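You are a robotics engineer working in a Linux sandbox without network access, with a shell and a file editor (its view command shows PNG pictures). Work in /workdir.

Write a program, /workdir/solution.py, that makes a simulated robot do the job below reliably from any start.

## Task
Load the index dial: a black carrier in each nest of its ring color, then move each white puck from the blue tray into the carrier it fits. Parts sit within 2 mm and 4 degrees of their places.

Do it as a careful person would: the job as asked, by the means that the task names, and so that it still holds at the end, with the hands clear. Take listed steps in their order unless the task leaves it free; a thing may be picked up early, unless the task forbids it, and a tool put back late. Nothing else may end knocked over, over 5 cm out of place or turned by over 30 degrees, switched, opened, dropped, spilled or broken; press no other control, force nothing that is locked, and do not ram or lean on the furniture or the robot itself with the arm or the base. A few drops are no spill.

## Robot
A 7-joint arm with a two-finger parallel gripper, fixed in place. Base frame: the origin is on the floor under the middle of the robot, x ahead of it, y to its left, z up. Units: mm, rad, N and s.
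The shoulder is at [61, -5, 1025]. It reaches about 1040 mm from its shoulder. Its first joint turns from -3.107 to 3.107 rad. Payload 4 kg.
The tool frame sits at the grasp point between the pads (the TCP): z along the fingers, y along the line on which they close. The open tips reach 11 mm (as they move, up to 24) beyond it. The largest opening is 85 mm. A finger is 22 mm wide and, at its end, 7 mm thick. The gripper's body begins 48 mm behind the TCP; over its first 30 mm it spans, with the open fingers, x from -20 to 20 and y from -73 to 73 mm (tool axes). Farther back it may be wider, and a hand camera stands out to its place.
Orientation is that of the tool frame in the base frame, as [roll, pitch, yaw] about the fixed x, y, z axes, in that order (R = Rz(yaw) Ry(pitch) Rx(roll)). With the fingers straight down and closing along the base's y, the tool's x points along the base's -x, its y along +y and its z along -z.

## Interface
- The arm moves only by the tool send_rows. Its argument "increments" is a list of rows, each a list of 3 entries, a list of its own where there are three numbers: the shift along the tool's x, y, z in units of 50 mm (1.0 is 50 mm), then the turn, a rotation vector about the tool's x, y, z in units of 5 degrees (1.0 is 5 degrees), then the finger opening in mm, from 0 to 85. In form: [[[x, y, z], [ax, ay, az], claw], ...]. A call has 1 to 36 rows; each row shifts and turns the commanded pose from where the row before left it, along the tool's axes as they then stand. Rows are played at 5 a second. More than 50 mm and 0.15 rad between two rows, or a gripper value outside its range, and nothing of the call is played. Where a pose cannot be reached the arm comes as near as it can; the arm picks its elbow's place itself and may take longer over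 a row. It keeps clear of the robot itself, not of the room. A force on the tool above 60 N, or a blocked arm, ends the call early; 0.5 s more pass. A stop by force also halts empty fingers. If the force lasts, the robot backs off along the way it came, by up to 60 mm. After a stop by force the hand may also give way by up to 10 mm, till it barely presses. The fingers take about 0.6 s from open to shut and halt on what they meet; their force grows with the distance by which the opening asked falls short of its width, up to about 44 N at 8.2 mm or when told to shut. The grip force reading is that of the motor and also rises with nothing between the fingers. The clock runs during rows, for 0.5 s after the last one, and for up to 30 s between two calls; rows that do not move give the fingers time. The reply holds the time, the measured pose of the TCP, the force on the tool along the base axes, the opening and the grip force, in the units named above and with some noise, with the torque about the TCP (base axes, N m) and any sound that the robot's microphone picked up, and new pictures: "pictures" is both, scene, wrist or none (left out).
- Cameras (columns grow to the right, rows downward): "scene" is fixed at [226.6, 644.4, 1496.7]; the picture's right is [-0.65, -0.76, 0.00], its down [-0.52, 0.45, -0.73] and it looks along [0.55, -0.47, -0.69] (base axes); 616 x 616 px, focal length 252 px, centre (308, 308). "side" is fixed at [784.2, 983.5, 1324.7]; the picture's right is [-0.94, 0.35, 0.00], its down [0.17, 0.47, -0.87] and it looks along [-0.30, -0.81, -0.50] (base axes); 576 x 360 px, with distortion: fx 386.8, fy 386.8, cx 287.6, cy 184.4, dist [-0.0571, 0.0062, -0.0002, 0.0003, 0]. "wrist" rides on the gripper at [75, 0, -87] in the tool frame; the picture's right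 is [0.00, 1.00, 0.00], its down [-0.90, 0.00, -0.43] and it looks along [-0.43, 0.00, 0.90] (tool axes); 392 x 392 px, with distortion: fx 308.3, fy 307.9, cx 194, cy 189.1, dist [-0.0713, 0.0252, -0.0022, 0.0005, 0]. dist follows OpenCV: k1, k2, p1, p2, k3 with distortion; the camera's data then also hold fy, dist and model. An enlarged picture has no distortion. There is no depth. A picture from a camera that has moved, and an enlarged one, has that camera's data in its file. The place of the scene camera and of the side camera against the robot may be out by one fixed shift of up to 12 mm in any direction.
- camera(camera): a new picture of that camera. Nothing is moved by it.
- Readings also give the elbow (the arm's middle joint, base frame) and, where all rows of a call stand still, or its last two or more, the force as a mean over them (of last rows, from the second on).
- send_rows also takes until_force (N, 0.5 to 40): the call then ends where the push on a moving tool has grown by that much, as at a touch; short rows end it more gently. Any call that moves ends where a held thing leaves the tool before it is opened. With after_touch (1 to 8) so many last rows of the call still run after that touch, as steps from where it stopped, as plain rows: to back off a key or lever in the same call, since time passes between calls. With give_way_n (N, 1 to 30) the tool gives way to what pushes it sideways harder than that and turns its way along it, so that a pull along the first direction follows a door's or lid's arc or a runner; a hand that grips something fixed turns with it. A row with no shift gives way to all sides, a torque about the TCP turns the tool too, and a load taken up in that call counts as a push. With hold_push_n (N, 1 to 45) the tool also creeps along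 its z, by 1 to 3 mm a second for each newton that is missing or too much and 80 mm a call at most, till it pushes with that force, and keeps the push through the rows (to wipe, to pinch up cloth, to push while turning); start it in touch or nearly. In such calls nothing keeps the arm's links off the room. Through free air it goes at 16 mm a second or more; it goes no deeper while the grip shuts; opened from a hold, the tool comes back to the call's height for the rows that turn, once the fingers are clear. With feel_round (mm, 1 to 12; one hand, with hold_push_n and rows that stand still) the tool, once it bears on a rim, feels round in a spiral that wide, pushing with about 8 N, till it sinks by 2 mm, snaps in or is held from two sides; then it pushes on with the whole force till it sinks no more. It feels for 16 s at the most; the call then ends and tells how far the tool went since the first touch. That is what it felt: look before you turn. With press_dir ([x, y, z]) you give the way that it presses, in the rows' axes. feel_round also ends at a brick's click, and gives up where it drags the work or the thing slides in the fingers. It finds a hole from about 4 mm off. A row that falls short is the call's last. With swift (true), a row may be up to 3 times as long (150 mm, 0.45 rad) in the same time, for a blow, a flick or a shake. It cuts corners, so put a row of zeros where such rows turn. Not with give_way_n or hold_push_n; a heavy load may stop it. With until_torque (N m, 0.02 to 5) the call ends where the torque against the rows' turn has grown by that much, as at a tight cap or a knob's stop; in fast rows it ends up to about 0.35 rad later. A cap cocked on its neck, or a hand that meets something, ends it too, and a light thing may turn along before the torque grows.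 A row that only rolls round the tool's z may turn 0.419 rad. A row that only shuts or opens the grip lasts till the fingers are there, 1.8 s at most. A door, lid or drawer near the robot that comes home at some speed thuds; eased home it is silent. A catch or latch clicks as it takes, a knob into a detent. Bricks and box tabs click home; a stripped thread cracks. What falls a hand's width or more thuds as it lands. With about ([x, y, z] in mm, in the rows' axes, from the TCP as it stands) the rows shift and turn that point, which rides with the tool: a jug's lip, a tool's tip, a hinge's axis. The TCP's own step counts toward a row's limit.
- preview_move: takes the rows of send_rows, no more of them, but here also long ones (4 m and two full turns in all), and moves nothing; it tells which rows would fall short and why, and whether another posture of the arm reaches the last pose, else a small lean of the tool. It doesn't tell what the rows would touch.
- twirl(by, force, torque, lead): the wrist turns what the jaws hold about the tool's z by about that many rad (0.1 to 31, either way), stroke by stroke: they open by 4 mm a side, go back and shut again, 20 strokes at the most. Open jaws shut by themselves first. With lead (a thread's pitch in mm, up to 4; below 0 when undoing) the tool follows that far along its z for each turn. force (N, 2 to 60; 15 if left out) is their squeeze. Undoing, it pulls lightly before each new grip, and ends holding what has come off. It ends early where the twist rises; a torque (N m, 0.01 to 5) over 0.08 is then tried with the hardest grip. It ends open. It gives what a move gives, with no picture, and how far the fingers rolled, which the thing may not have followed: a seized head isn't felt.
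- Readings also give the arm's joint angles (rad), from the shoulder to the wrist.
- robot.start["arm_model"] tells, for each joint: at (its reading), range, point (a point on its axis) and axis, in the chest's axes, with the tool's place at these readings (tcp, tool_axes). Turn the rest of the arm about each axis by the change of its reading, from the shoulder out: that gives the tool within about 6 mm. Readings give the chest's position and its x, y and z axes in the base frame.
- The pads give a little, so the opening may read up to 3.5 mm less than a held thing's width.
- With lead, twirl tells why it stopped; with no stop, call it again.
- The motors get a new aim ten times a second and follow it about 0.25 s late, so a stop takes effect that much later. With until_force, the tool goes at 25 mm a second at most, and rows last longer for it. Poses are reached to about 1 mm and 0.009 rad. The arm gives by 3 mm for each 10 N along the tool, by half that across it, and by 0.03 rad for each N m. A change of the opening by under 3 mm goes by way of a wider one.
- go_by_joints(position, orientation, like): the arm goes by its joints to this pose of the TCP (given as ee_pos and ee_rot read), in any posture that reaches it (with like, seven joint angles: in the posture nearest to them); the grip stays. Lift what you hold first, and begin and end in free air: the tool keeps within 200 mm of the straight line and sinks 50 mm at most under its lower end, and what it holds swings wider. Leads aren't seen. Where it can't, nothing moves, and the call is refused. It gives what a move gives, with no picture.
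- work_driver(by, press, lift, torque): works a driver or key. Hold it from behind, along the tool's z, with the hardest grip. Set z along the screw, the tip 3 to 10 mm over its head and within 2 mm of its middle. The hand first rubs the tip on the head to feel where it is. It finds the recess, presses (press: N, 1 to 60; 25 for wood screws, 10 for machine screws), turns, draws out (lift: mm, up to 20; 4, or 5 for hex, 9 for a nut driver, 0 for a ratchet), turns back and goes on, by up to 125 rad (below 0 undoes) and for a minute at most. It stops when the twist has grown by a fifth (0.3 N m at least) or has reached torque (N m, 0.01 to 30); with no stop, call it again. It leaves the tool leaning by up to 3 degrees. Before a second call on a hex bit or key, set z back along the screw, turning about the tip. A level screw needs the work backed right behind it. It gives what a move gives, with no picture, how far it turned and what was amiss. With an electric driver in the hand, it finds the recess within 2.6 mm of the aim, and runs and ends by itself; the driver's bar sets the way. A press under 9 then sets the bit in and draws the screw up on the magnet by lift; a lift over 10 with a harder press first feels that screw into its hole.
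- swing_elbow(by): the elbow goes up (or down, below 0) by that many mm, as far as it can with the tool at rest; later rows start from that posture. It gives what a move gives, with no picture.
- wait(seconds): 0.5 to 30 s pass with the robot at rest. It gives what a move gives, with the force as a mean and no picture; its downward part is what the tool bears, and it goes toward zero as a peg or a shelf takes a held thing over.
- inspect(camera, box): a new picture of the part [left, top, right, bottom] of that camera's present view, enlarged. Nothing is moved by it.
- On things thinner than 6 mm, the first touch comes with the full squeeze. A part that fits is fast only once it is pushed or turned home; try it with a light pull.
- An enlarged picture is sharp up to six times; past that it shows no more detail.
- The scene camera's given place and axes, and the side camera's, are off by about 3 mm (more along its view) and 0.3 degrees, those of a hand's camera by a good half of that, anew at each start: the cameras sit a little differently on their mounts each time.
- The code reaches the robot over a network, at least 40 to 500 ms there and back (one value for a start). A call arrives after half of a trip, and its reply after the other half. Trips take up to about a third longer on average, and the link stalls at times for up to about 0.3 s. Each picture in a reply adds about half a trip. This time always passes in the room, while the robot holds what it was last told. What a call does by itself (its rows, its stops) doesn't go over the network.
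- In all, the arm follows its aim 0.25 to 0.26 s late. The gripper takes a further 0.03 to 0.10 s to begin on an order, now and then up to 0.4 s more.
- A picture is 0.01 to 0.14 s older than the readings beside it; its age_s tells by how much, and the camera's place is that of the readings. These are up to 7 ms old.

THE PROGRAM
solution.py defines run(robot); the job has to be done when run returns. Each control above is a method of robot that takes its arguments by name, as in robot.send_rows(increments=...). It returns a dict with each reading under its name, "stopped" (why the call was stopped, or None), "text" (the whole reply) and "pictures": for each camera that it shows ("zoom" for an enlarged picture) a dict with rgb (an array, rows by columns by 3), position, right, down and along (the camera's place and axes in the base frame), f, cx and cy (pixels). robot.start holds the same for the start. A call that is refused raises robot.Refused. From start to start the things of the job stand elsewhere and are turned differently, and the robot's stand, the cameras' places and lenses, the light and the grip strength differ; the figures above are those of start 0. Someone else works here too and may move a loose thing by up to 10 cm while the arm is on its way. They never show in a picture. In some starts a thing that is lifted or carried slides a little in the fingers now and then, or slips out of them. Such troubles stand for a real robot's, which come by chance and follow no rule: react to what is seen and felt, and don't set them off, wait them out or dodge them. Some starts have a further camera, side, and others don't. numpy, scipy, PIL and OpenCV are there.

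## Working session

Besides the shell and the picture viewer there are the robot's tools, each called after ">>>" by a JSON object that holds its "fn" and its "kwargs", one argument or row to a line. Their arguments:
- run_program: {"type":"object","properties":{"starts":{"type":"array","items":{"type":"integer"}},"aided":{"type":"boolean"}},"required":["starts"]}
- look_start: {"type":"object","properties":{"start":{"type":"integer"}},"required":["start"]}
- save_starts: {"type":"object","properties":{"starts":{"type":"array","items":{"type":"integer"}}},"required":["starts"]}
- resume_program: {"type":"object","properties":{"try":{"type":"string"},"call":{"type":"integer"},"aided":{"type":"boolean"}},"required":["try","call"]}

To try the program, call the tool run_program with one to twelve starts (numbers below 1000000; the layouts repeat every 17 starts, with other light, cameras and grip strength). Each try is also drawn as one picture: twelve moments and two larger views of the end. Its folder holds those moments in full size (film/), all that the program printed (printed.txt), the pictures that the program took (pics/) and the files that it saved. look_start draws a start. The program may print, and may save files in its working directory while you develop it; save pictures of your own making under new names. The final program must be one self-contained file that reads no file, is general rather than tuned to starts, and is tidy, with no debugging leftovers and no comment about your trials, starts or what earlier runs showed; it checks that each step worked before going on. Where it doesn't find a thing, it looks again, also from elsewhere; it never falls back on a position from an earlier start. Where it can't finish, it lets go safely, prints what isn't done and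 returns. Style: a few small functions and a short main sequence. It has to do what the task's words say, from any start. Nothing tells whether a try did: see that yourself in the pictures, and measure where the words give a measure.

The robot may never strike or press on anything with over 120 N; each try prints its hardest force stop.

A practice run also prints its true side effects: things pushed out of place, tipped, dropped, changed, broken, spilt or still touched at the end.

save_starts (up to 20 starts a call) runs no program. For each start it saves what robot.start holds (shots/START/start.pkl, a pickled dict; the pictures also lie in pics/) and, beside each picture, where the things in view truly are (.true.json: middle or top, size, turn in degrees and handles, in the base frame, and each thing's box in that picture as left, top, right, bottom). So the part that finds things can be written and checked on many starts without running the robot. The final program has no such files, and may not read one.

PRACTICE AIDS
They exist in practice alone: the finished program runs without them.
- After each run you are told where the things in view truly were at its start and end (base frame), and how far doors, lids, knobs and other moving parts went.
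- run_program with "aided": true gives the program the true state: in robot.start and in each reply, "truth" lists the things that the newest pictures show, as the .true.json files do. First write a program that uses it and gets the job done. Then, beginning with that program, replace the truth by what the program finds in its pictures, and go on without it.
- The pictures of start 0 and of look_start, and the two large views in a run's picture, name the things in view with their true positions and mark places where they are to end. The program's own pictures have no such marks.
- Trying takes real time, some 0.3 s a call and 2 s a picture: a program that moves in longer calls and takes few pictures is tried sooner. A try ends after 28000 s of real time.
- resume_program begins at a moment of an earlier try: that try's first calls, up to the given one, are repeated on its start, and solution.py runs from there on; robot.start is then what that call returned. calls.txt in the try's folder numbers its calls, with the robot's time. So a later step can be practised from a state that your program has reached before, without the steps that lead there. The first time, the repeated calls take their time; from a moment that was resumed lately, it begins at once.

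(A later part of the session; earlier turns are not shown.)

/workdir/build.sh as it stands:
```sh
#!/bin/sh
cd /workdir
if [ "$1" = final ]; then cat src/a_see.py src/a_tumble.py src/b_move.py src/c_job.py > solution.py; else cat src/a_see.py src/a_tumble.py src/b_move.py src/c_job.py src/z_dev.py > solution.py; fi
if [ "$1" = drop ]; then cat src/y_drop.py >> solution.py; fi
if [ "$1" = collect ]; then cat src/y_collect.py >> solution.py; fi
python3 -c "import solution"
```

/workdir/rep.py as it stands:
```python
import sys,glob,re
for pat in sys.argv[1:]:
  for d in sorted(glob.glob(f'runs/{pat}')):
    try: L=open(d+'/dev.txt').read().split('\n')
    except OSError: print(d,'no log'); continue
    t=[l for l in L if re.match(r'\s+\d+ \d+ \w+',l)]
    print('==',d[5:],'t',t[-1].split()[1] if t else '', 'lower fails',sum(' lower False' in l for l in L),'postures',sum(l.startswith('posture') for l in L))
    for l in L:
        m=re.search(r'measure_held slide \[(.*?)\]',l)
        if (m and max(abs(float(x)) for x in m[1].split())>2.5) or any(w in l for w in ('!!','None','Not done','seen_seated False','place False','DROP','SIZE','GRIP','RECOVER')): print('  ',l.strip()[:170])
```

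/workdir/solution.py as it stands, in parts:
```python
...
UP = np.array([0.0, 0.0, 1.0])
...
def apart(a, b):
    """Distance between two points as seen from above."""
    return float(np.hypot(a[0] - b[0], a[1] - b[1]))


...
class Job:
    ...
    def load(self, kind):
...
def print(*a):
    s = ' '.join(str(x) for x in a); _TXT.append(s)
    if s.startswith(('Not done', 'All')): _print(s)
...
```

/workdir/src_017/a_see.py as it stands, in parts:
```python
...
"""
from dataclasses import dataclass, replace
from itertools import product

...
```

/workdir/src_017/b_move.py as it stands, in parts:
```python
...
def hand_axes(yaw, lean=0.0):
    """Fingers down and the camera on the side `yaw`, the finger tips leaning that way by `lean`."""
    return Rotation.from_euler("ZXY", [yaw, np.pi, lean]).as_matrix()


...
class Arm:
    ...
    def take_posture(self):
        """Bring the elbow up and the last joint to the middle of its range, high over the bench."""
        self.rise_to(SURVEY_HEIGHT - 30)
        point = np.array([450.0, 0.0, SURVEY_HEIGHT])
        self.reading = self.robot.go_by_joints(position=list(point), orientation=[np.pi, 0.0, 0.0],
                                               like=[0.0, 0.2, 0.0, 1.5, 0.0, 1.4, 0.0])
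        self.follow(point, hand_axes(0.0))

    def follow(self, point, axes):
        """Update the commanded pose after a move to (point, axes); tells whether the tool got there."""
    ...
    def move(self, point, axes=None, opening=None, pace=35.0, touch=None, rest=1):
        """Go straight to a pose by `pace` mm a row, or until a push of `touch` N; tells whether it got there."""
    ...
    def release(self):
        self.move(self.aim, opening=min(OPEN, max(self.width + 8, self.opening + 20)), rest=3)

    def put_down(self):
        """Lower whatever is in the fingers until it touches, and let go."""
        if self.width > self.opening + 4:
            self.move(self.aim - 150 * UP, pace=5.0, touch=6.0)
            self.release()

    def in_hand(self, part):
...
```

```bash
cd /workdir && python3 - <<'E'
import pickle, numpy as np
import solution
for run,a,b in (('021_start72',272,284),('021_start55',303,312)):
  L=pickle.load(open(f'runs/{run}/log.pkl','rb'))
  print(run)
  for e in L:
    if e[0]=='call' and a<=e[1]<=b:
        r=e[4]
        t=[(t['centre'],t['tilt']) for t in r.get('truth') or [] if 'large test puck' in t['name']] if e[2]!='send_rows' else ''
        print(e[1],e[2],e[3] if e[2]=='send_rows' else '',r.get('ee_pos') or '',r.get('wrist_force') or '',r.get('gripper_width') or '',(r.get('stopped') or '')[:50],t)
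E
grep -n "DROP 642" -A14 runs/016_start50/dev.txt | cut -c1-150
```

```text
021_start72
272 send_rows {} [619.9, -166.7, 827.8] [0.3, 0.0, -0.4] 58.7  
273 inspect      [([620.0, -167.0, 808.0], 2), ([608.0, -300.0, 808.0], 0)]
274 send_rows {} [620.3, -166.9, 828.0] [-1.3, 0.7, 0.6] 47.7  
275 send_rows {'until_force': 7.0} [620.3, -167.1, 828.2] [0.0, 0.8, 1.6] 47.7 stopped in row 3: the force on the tool changed by 
276 send_rows {} [617.2, -177.6, 851.9] [0.2, 0.5, 0.3] 36.6  
277 send_rows {} [617.6, -177.6, 852.8] [0.1, 0.1, 1.6] 36.6 stopped in row 1: the held thing left the tool; th 
278 send_rows {} [591.8, -159.2, 914.6] [-0.4, 0.4, -0.4] 85.4  
279 camera      [([614.0, -180.0, 808.0], 0), ([608.0, -300.0, 808.0], 0)]
280 send_rows {} [613.6, -181.4, 900.5] [-0.3, 0.6, -0.2] 58.3  
281 inspect      [([614.0, -180.0, 808.0], 0), ([608.0, -300.0, 808.0], 0)]
282 send_rows {'until_force': 6.0} [614.1, -179.4, 826.7] [0.5, -0.2, 0.2] 58.3  
283 send_rows {} [613.6, -180.2, 828.3] [-0.2, -0.4, 1.2] 58.3  
284 send_rows {} [614.3, -181.0, 827.0] [-0.4, 0.2, -0.8] 58.3  
021_start55
303 send_rows {} [620.4, -166.5, 828.5] [1.6, -0.7, 1.5] 47.6  
304 send_rows {'until_force': 7.0} [620.2, -166.8, 828.6] [1.1, -0.2, 0.1] 47.6 stopped in row 3: the force on the tool changed by 
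305 send_rows {} [617.2, -176.5, 852.1] [0.6, -0.9, -0.1] 47.6  
306 send_rows {'until_force': 6.0} [616.7, -177.5, 836.4] [0.2, 0.4, -0.8] 47.6 stopped in row 5: the force on the tool changed by 
307 send_rows {} [616.7, -177.6, 836.4] [0.6, 0.6, 0.5] 56.3  
308 send_rows {} [616.3, -176.1, 900.2] [-0.1, 0.5, 0.0] 56.3  
309 send_rows {} [591.3, -155.9, 915.4] [-0.7, 0.2, -0.8] 85.4  
310 camera      [([616.0, -179.0, 808.0], 0), ([608.0, -300.0, 808.0], 0)]
311 send_rows {} [614.9, -177.9, 901.2] [-0.1, 0.6, -0.2] 58.5  
312 inspect      [([616.0, -179.0, 808.0], 0), ([608.0, -300.0, 808.0], 0)]
268:DROP 642 yellow r 66 []
269-  642 1255 place False
270-    648 tumble 150.0 p y [583.5 -22.2 845.9] t54.6 m0.32 tilt 55  true-d [ 42.7 -50.3  -8.6] t0
271-    654 tumble 15.0 p y [584.4  -2.9 818.3] t83.3 m0.29 tilt 83  true-d [ 28.7 -39.3 -31.8] t0
272-  654 1278 size_up SIZE None None
273-  654 1278 recover RECOVER False
274-    684 tumble 150.0 p y [565.9 -72.2 827.8] t86.7 m0.39 tilt 87  true-d [  13.5 -111.6  -21.7] t0
275-    690 tumble 15.0 p y [563.6 -73.  836.3] t89.1 m0.28 tilt 89  true-d [  10.7 -112.1  -12.9] t0
276-  690 1335 size_up SIZE None None
277-  690 1335 recover RECOVER False
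278-Not done: no yellow puck could be seated. Not seated: yellow puck, red puck, green puck.
```

```bash
cd /workdir && python3 - <<'E'
import pickle, numpy as np, glob, re
import solution
L=pickle.load(open('runs/016_start50/log.pkl','rb'))
seen=set()
for e in L:
    if e[0]=='call' and e[1]>=640:
        for t in e[4].get('truth') or []:
            if 'medium test puck' in t['name']:
                k=(tuple(t['centre']),t['tilt'])
                if k not in seen: seen.add(k); print(e[1],k)
names={}
for e in L:
    if e[0]=='call':
        for t in e[4].get('truth') or []:
            if 'test' not in t['name']: names[t['name']]=(t.get('centre'),t.get('size'))
print(names)
T=[];F=[]
for f in sorted(glob.glob('runs/01[5-7]_*/dev.txt')):
    for l in open(f):
        m=re.search(r'tumble (\S+) (\w) \w \[.*?\] t\S+ m(\S+) tilt (\d+)\s+true-d \[(.*?)\]',l)
        if m and m[1]=='15.0':
            d=np.linalg.norm(list(map(float,m[5].split())))
            (T if d<6 else F).append((m[2],float(m[3]),int(m[4])))
for k in 'cp':
    print(k,'true',sorted(x[1] for x in T if x[0]==k)[:25]); print(k,'false',[x[1:] for x in F if x[0]==k])
E
```

```text
640 ((662.0, -276.0, 883.0), 0)
640 ((548.0, 31.0, 849.0), 0)
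641 ((826.0, 87.0, 816.0), 90)
642 ((846.0, 122.0, 816.0), 90)
643 ((903.0, 223.0, 816.0), 90)
{'infeed tray': ([610.0, -208.0, 800.0], [226.0, 176.0, 10.0]), 'notepad': ([815.0, -130.0, 799.0], [105.0, 148.0, 8.0]), 'rubber stamp': ([820.0, -310.0, 834.0], [62.0, 32.0, 78.0]), 'ring gauge': ([805.0, 330.0, 802.0], [120.0, 120.0, 14.0]), 'puck': ([973.0, 86.0, 808.0], [76.0, 76.0, 19.0]), 'bench scale tare button': ([954.0, -165.0, 814.0], None), 'zero button': ([939.0, 435.0, 874.0], None), 'read button': ([939.0, 497.0, 874.0], None), 'six-well puck tray': ([1020.0, 180.0, 801.0], [290.0, 200.0, 12.0])}
c true [0.39, 0.45, 0.46, 0.47, 0.49, 0.49, 0.5, 0.53, 0.56, 0.57, 0.6, 0.62, 0.63, 0.65, 0.65, 0.65, 0.65, 0.66, 0.67, 0.68, 0.68, 0.69, 0.69, 0.7, 0.7]
c false [(0.03, 116), (0.22, 9)]
p true [0.77, 0.84, 0.84, 0.86, 0.86, 0.87, 0.91, 0.92, 0.92, 0.93, 0.95, 0.95, 0.96, 0.96, 0.96, 0.98, 0.98, 0.98, 0.99, 0.99, 0.99, 0.99, 0.99, 0.99, 0.99]
p false [(0.29, 83), (0.28, 89)]
```

View /workdir/runs/016_start50/film.png

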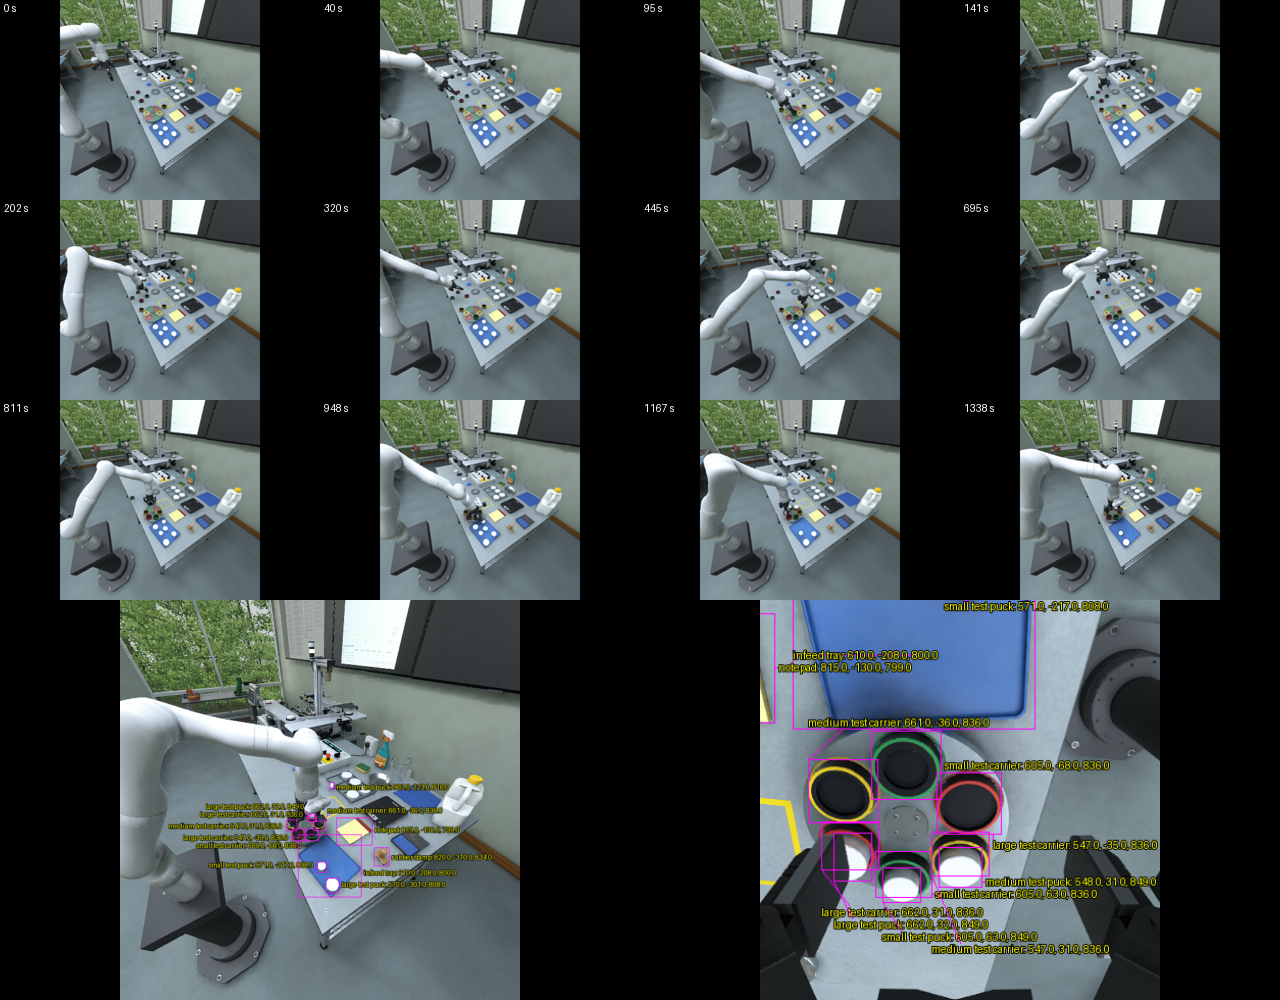

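```bash
cd /workdir && python3 - <<'E'
s=open('src/b_move.py').read()
a='''            self.move(self.aim - 150 * UP, pace=5.0, touch=6.0)
            self.release()
'''
b='''            self.move(self.aim - 150 * UP, pace=5.0, touch=6.0)
        self.release()
'''
assert s.count(a)==1
open('src/b_move.py','w').write(s.replace(a,b))
E
./build.sh && cat >> solution.py <<'E'

_do = Job.draw_out
def _do2(self, part):
    if part.kind == 'puck' and part.colour == 'red' and not getattr(self, '_skipped', False) and apart(part.centre, self.dial) < 125:
        self._skipped = True; print('DROP no draw_out'); return True
    return _do(self, part)
Job.draw_out = _do2
E
```

```text
(no output)
```

>>> {"fn": "run_program", "kwargs": {
  "starts": [55,38],
  "aided": true
}}

```text
start 55: the program ran to its end; ended at 718 s after 470 calls; force stops 0; side effects: none; picture: runs/022_start55/film.png
truly, at the start (base frame, mm): small test carrier middle [589.0, 80.0, 804.0], turned -59.0 degrees; small test puck middle [646.0, -229.0, 808.0], turned -173.0 degrees; medium test carrier middle [748.0, 408.0, 804.0], turned -23.0 degrees; medium test puck middle [701.0, -313.0, 808.0], turned -90.0 degrees; large test carrier middle [647.0, 302.0, 804.0], turned 87.0 degrees; large test puck middle [620.0, -167.0, 808.0], turned -90.0 degrees; small test carrier middle [696.0, 74.0, 804.0], turned 168.0 degrees; small test puck middle [700.0, -166.0, 808.0], turned -90.0 degrees; medium test carrier middle [599.0, 199.0, 804.0], turned -167.0 degrees; medium test puck middle [701.0, -240.0, 808.0], turned -90.0 degrees; large test carrier middle [689.0, 216.0, 804.0], turned 13.0 degrees; large test puck middle [608.0, -300.0, 808.0], turned 77.0 degrees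; infeed tray middle [661.0, -237.0, 800.0], turned -90.0 degrees
truly, at the end (base frame, mm): small test carrier middle [655.0, 14.0, 836.0], turned -24.0 degrees; small test puck middle [655.0, -118.0, 849.0], turned -151.0 degrees; medium test carrier middle [596.0, -18.0, 836.0], turned -9.0 degrees; medium test puck middle [712.0, -85.0, 849.0], turned 41.0 degrees; large test carrier middle [711.0, -19.0, 836.0], turned -1.0 degrees; large test puck middle [712.0, -19.0, 849.0], turned -31.0 degrees; small test carrier middle [655.0, -118.0, 836.0], turned 94.0 degrees; small test puck middle [654.0, 14.0, 849.0], turned -38.0 degrees; medium test carrier middle [712.0, -85.0, 836.0], turned -147.0 degrees; medium test puck middle [597.0, -18.0, 849.0], turned -9.0 degrees; large test carrier middle [597.0, -85.0, 836.0], turned -68.0 degrees; large test puck middle [597.0, -85.0, 849.0], turned 23.0 degrees; infeed tray middle [660.0, -238.0, 800.0], turned -90.0 degrees; notepad middle [865.0, -180.0, 799.0], turned -87.0 degrees; ring gauge middle [855.0, 280.0, 802.0], turned -90.0 degrees; puck middle [1023.0, 36.0, 808.0], turned -90.0 degrees
truly, parts that move: zero button slides from 0 (shut) to 4 (open) mm: -0 at the start, -0 to -0 on the way, -0 at the end; read button slides from 0 (shut) to 4 (open) mm: -0 at the start, -0 to -0 on the way, -0 at the end

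start 38: the program ran to its end; ended at 719 s after 439 calls; force stops 0; side effects: none; picture: runs/022_start38/film.png
truly, at the start (base frame, mm): small test carrier middle [589.0, 80.0, 804.0], turned -59.0 degrees; small test puck middle [646.0, -229.0, 808.0], turned -173.0 degrees; medium test carrier middle [748.0, 408.0, 804.0], turned -23.0 degrees; medium test puck middle [701.0, -313.0, 808.0], turned -90.0 degrees; large test carrier middle [647.0, 302.0, 804.0], turned 87.0 degrees; large test puck middle [620.0, -167.0, 808.0], turned -90.0 degrees; small test carrier middle [696.0, 74.0, 804.0], turned 168.0 degrees; small test puck middle [700.0, -166.0, 808.0], turned -90.0 degrees; medium test carrier middle [599.0, 199.0, 804.0], turned -167.0 degrees; medium test puck middle [701.0, -240.0, 808.0], turned -90.0 degrees; large test carrier middle [689.0, 216.0, 804.0], turned 13.0 degrees; large test puck middle [608.0, -300.0, 808.0], turned 77.0 degrees; infeed tray middle [661.0, -237.0, 800.0], turned -90.0 degrees
truly, at the end (base frame, mm): small test carrier middle [654.0, 15.0, 836.0], turned -23.0 degrees; small test puck middle [653.0, -117.0, 849.0], turned -151.0 degrees; medium test carrier middle [596.0, -18.0, 836.0], turned 7.0 degrees; medium test puck middle [711.0, -84.0, 849.0], turned 41.0 degrees; large test carrier middle [711.0, -19.0, 836.0], turned 0.0 degrees; large test puck middle [711.0, -19.0, 849.0], turned -57.0 degrees; small test carrier middle [653.0, -118.0, 836.0], turned -153.0 degrees; small test puck middle [654.0, 15.0, 849.0], turned -37.0 degrees; medium test carrier middle [711.0, -84.0, 836.0], turned -127.0 degrees; medium test puck middle [597.0, -18.0, 849.0], turned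 -13.0 degrees; large test carrier middle [597.0, -86.0, 836.0], turned -89.0 degrees; large test puck middle [598.0, -86.0, 849.0], turned 23.0 degrees; infeed tray middle [660.0, -238.0, 800.0], turned -90.0 degrees; notepad middle [865.0, -180.0, 799.0], turned -87.0 degrees; ring gauge middle [855.0, 280.0, 802.0], turned -90.0 degrees; puck middle [1023.0, 36.0, 808.0], turned -90.0 degrees
truly, parts that move: bench scale tare button slides from 0 (shut) to 2 (open) mm: -0 at the start, -0 to -0 on the way, -0 at the end; zero button slides from 0 (shut) to 4 (open) mm: -0 at the start, -0 to -0 on the way, -0 at the end; read button slides from 0 (shut) to 4 (open) mm: -0 at the start, -0 to -0 on the way, -0 at the end
```

```bash
cd /workdir && python3 rep.py '022*'; grep -h "LAY" runs/022*/dev.txt
```

```text
== 022_start38 t 696 lower fails 1 postures 1
   !! 34 send_rows 63.1 [665.5, -72.7, 886.6] 46.1 ['stopped in row 9: the held thing left the tool; the commanded pose is now the measured one']
   35 65 place False
   48 88 size_up SIZE c g [654.7  11.4 848.3] t6.4 m0.94 tilt 6 true-d [-0.9  0.5  0.3] t7
   48 88 stray_grip GRIP yaw -65 lean 0 room 22
   70 137 size_up SIZE c g [694.3  72.8 813.5] t0.2 m0.95 tilt 0 true-d [-0.7  0.9  0.5] t0
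   70 137 recover RECOVER True
   DROP no draw_out
   287 471 measure_held slide None None
   293 487 place False
   306 513 size_up SIZE p r [697.4 220.5 814.1] t0.3 m0.95 tilt 0 true-d [-0.6  0.5  0.6] t0
   306 513 recover RECOVER True
   341 569 measure_held slide [2.  0.  5.8] p y [ 2.4 -0.  16.6] t1.3 m0.71
== 022_start55 t 689 lower fails 1 postures 4
   !! 58 send_rows 94.9 [598.3, 200.1, 886.1] 45.8 ['stopped in row 5: the held thing left the tool; the commanded pose is now the measured one']
   59 96 place False
   72 119 size_up SIZE c y [596.9 202.1 813.1] t0.1 m1.00 tilt 0 true-d [-0.2  0.1  0.1] t0
   72 119 recover RECOVER True
   !! 82 send_rows 136.1 [649.3, 70.1, 885.8] 46.2 ['stopped in row 8: the held thing left the tool; the commanded pose is now the measured one']
   83 138 place False
   96 160 size_up SIZE c y [621.5 135.2 813.1] t0.1 m1.00 tilt 0 true-d [-0.5  0.2  0.1] t0
   96 160 recover RECOVER True
   127 208 pick None w 68.2
   !! 209 send_rows 322.3 [743.8, 406.7, 890.0] 46.2 ['stopped in row 5: the held thing left the tool; the commanded pose is now the measured one']
   210 324 place False
   219 332 size_up SIZE c y [751.1 409.9 812.8] t0.1 m1.00 tilt 0 true-d [ 0.1 -0.1 -0.2] t0
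   219 332 recover RECOVER True
   318 478 measure_held slide [0.6 0.  3.3] p y [ 0.4 -0.  14.1] t1.4 m0.72
   DROP no draw_out
   342 513 measure_held slide None None
   348 528 place False
   361 550 size_up SIZE p r [611.3 199.  814.3] t0.2 m0.98 tilt 0 true-d [-0.8  0.   0.8] t0
   361 550 recover RECOVER True
  57 115 lay_down LAY 0.00 [694.9  74.1 820.8]
  293 487 lay_down LAY 0.20 [683.2 215.3 837.6]
  348 528 lay_down LAY 0.20 [594.9 198.  838. ]
```

```bash
cd /workdir && python3 - <<'E'
s=open('src/b_move.py').read()
a='''        self.reading = self.robot.go_by_joints(position=list(point), orientation=[np.pi, 0.0, 0.0],
                                               like=[0.0, 0.2, 0.0, 1.5, 0.0, 1.4, 0.0])
        self.follow(point, hand_axes(0.0))
'''
b='''        with suppress(self.robot.Refused):  # then the present posture has to do
            self.reading = self.robot.go_by_joints(position=list(point), orientation=[np.pi, 0.0, 0.0],
                                                   like=[0.0, 0.2, 0.0, 1.5, 0.0, 1.4, 0.0])
            self.follow(point, hand_axes(0.0))
'''
assert s.count(a)==1
open('src/b_move.py','w').write(s.replace(a,b))
s=open('src/a_see.py').read()
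a='from dataclasses import dataclass, replace\n'
open('src/a_see.py','w').write(s.replace(a,'from contextlib import suppress\n'+a))
E
./build.sh final && awk 'length>120' solution.py | wc -l && wc -l solution.py && (python3 -m pyflakes solution.py 2>&1 | head) ; python3 - <<'E'
import ast,re,collections
src=open('/workdir/solution.py').read(); t=ast.parse(src)
names=[n.name for n in ast.walk(t) if isinstance(n,(ast.FunctionDef,ast.ClassDef))]
names+=[x.id for n in t.body if isinstance(n,ast.Assign) for tg in n.targets for x in ast.walk(tg) if isinstance(x,ast.Name)]
names+=[(a.asname or a.name) for n in t.body if isinstance(n,(ast.Import,ast.ImportFrom)) for a in n.names]
print('unused',[n for n in names if len(re.findall(r'\b'+n+r'\b',src))<2])
print([l.strip() for l in src.split('\n') if re.search(r'open\(|truth|pickle|print\(|start \d|trial',l)])
E
grep -n "#" solution.py | cut -c1-140; cp -r src src_023
```

```text
0
966 solution.py
python3.13: No module named pyflakes
unused ['run']
['print(f"Not done: {reason}. Not seated: {\', \'.join(missing) or \'all parts\'}.")']
17:# The parts. A carrier's ring colour tells the size of its pocket.
22:SEAT_DEPTH = 5.0  # of a nest, and of a carrier's pocket
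25:# The dial.
28:HUB_HEIGHT = 7.0  # above the nests' floors
30:# Each paint's hue in degrees, and the weights of red, green and blue that bring it out.
42:    match: float = 0.0  # share of its outline that the pictures bear out
78:# ---------------------------------------------------------------- seeing
370:# ---------------------------------------------------------------- moving
373:ARM_FOLDED, ARM_SPAN = 280.0, 712.0  # the least and the most that is asked from shoulder to wrist
374:HAND_LENGTH = 310.0  # wrist to TCP
376:CAMERA_DOWN = 0.445  # the lean at which the camera looks straight down
446:        with suppress(self.robot.Refused):  # then the present posture has to do
508:# ---------------------------------------------------------------- the job
510:TIP_CLEARANCE = 2.5  # between the finger tips and the rim of a seat
511:FREE_HEIGHT = 85.0  # above the table; the empty fingers travel this high
512:CARRY_CLEARANCE = 14.0  # of a carried part over the seated ones
513:SIDES = ((1.3, -0.1), (0.0, 0.8), (-1.3, -0.1))  # the hand's yaw and lean for three views round a thing
514:LEAST_LEAN, MOST_LEAN = -0.6, 0.95  # of the hand close over the table
566:        self.dial = None  # middle of the nests' floors
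568:        self.seats = {"carrier": [], "puck": []}  # each part as it is to end
569:        self.done = []  # the seats seen to be filled
570:        self.loose = []  # the other parts, where they were last seen
571:        self.cleared = []  # places on the bench from which a carrier was taken
573:    # ---- looking
702:    # ---- handling
838:    # ---- getting a stray part back
914:    # ---- the steps
```

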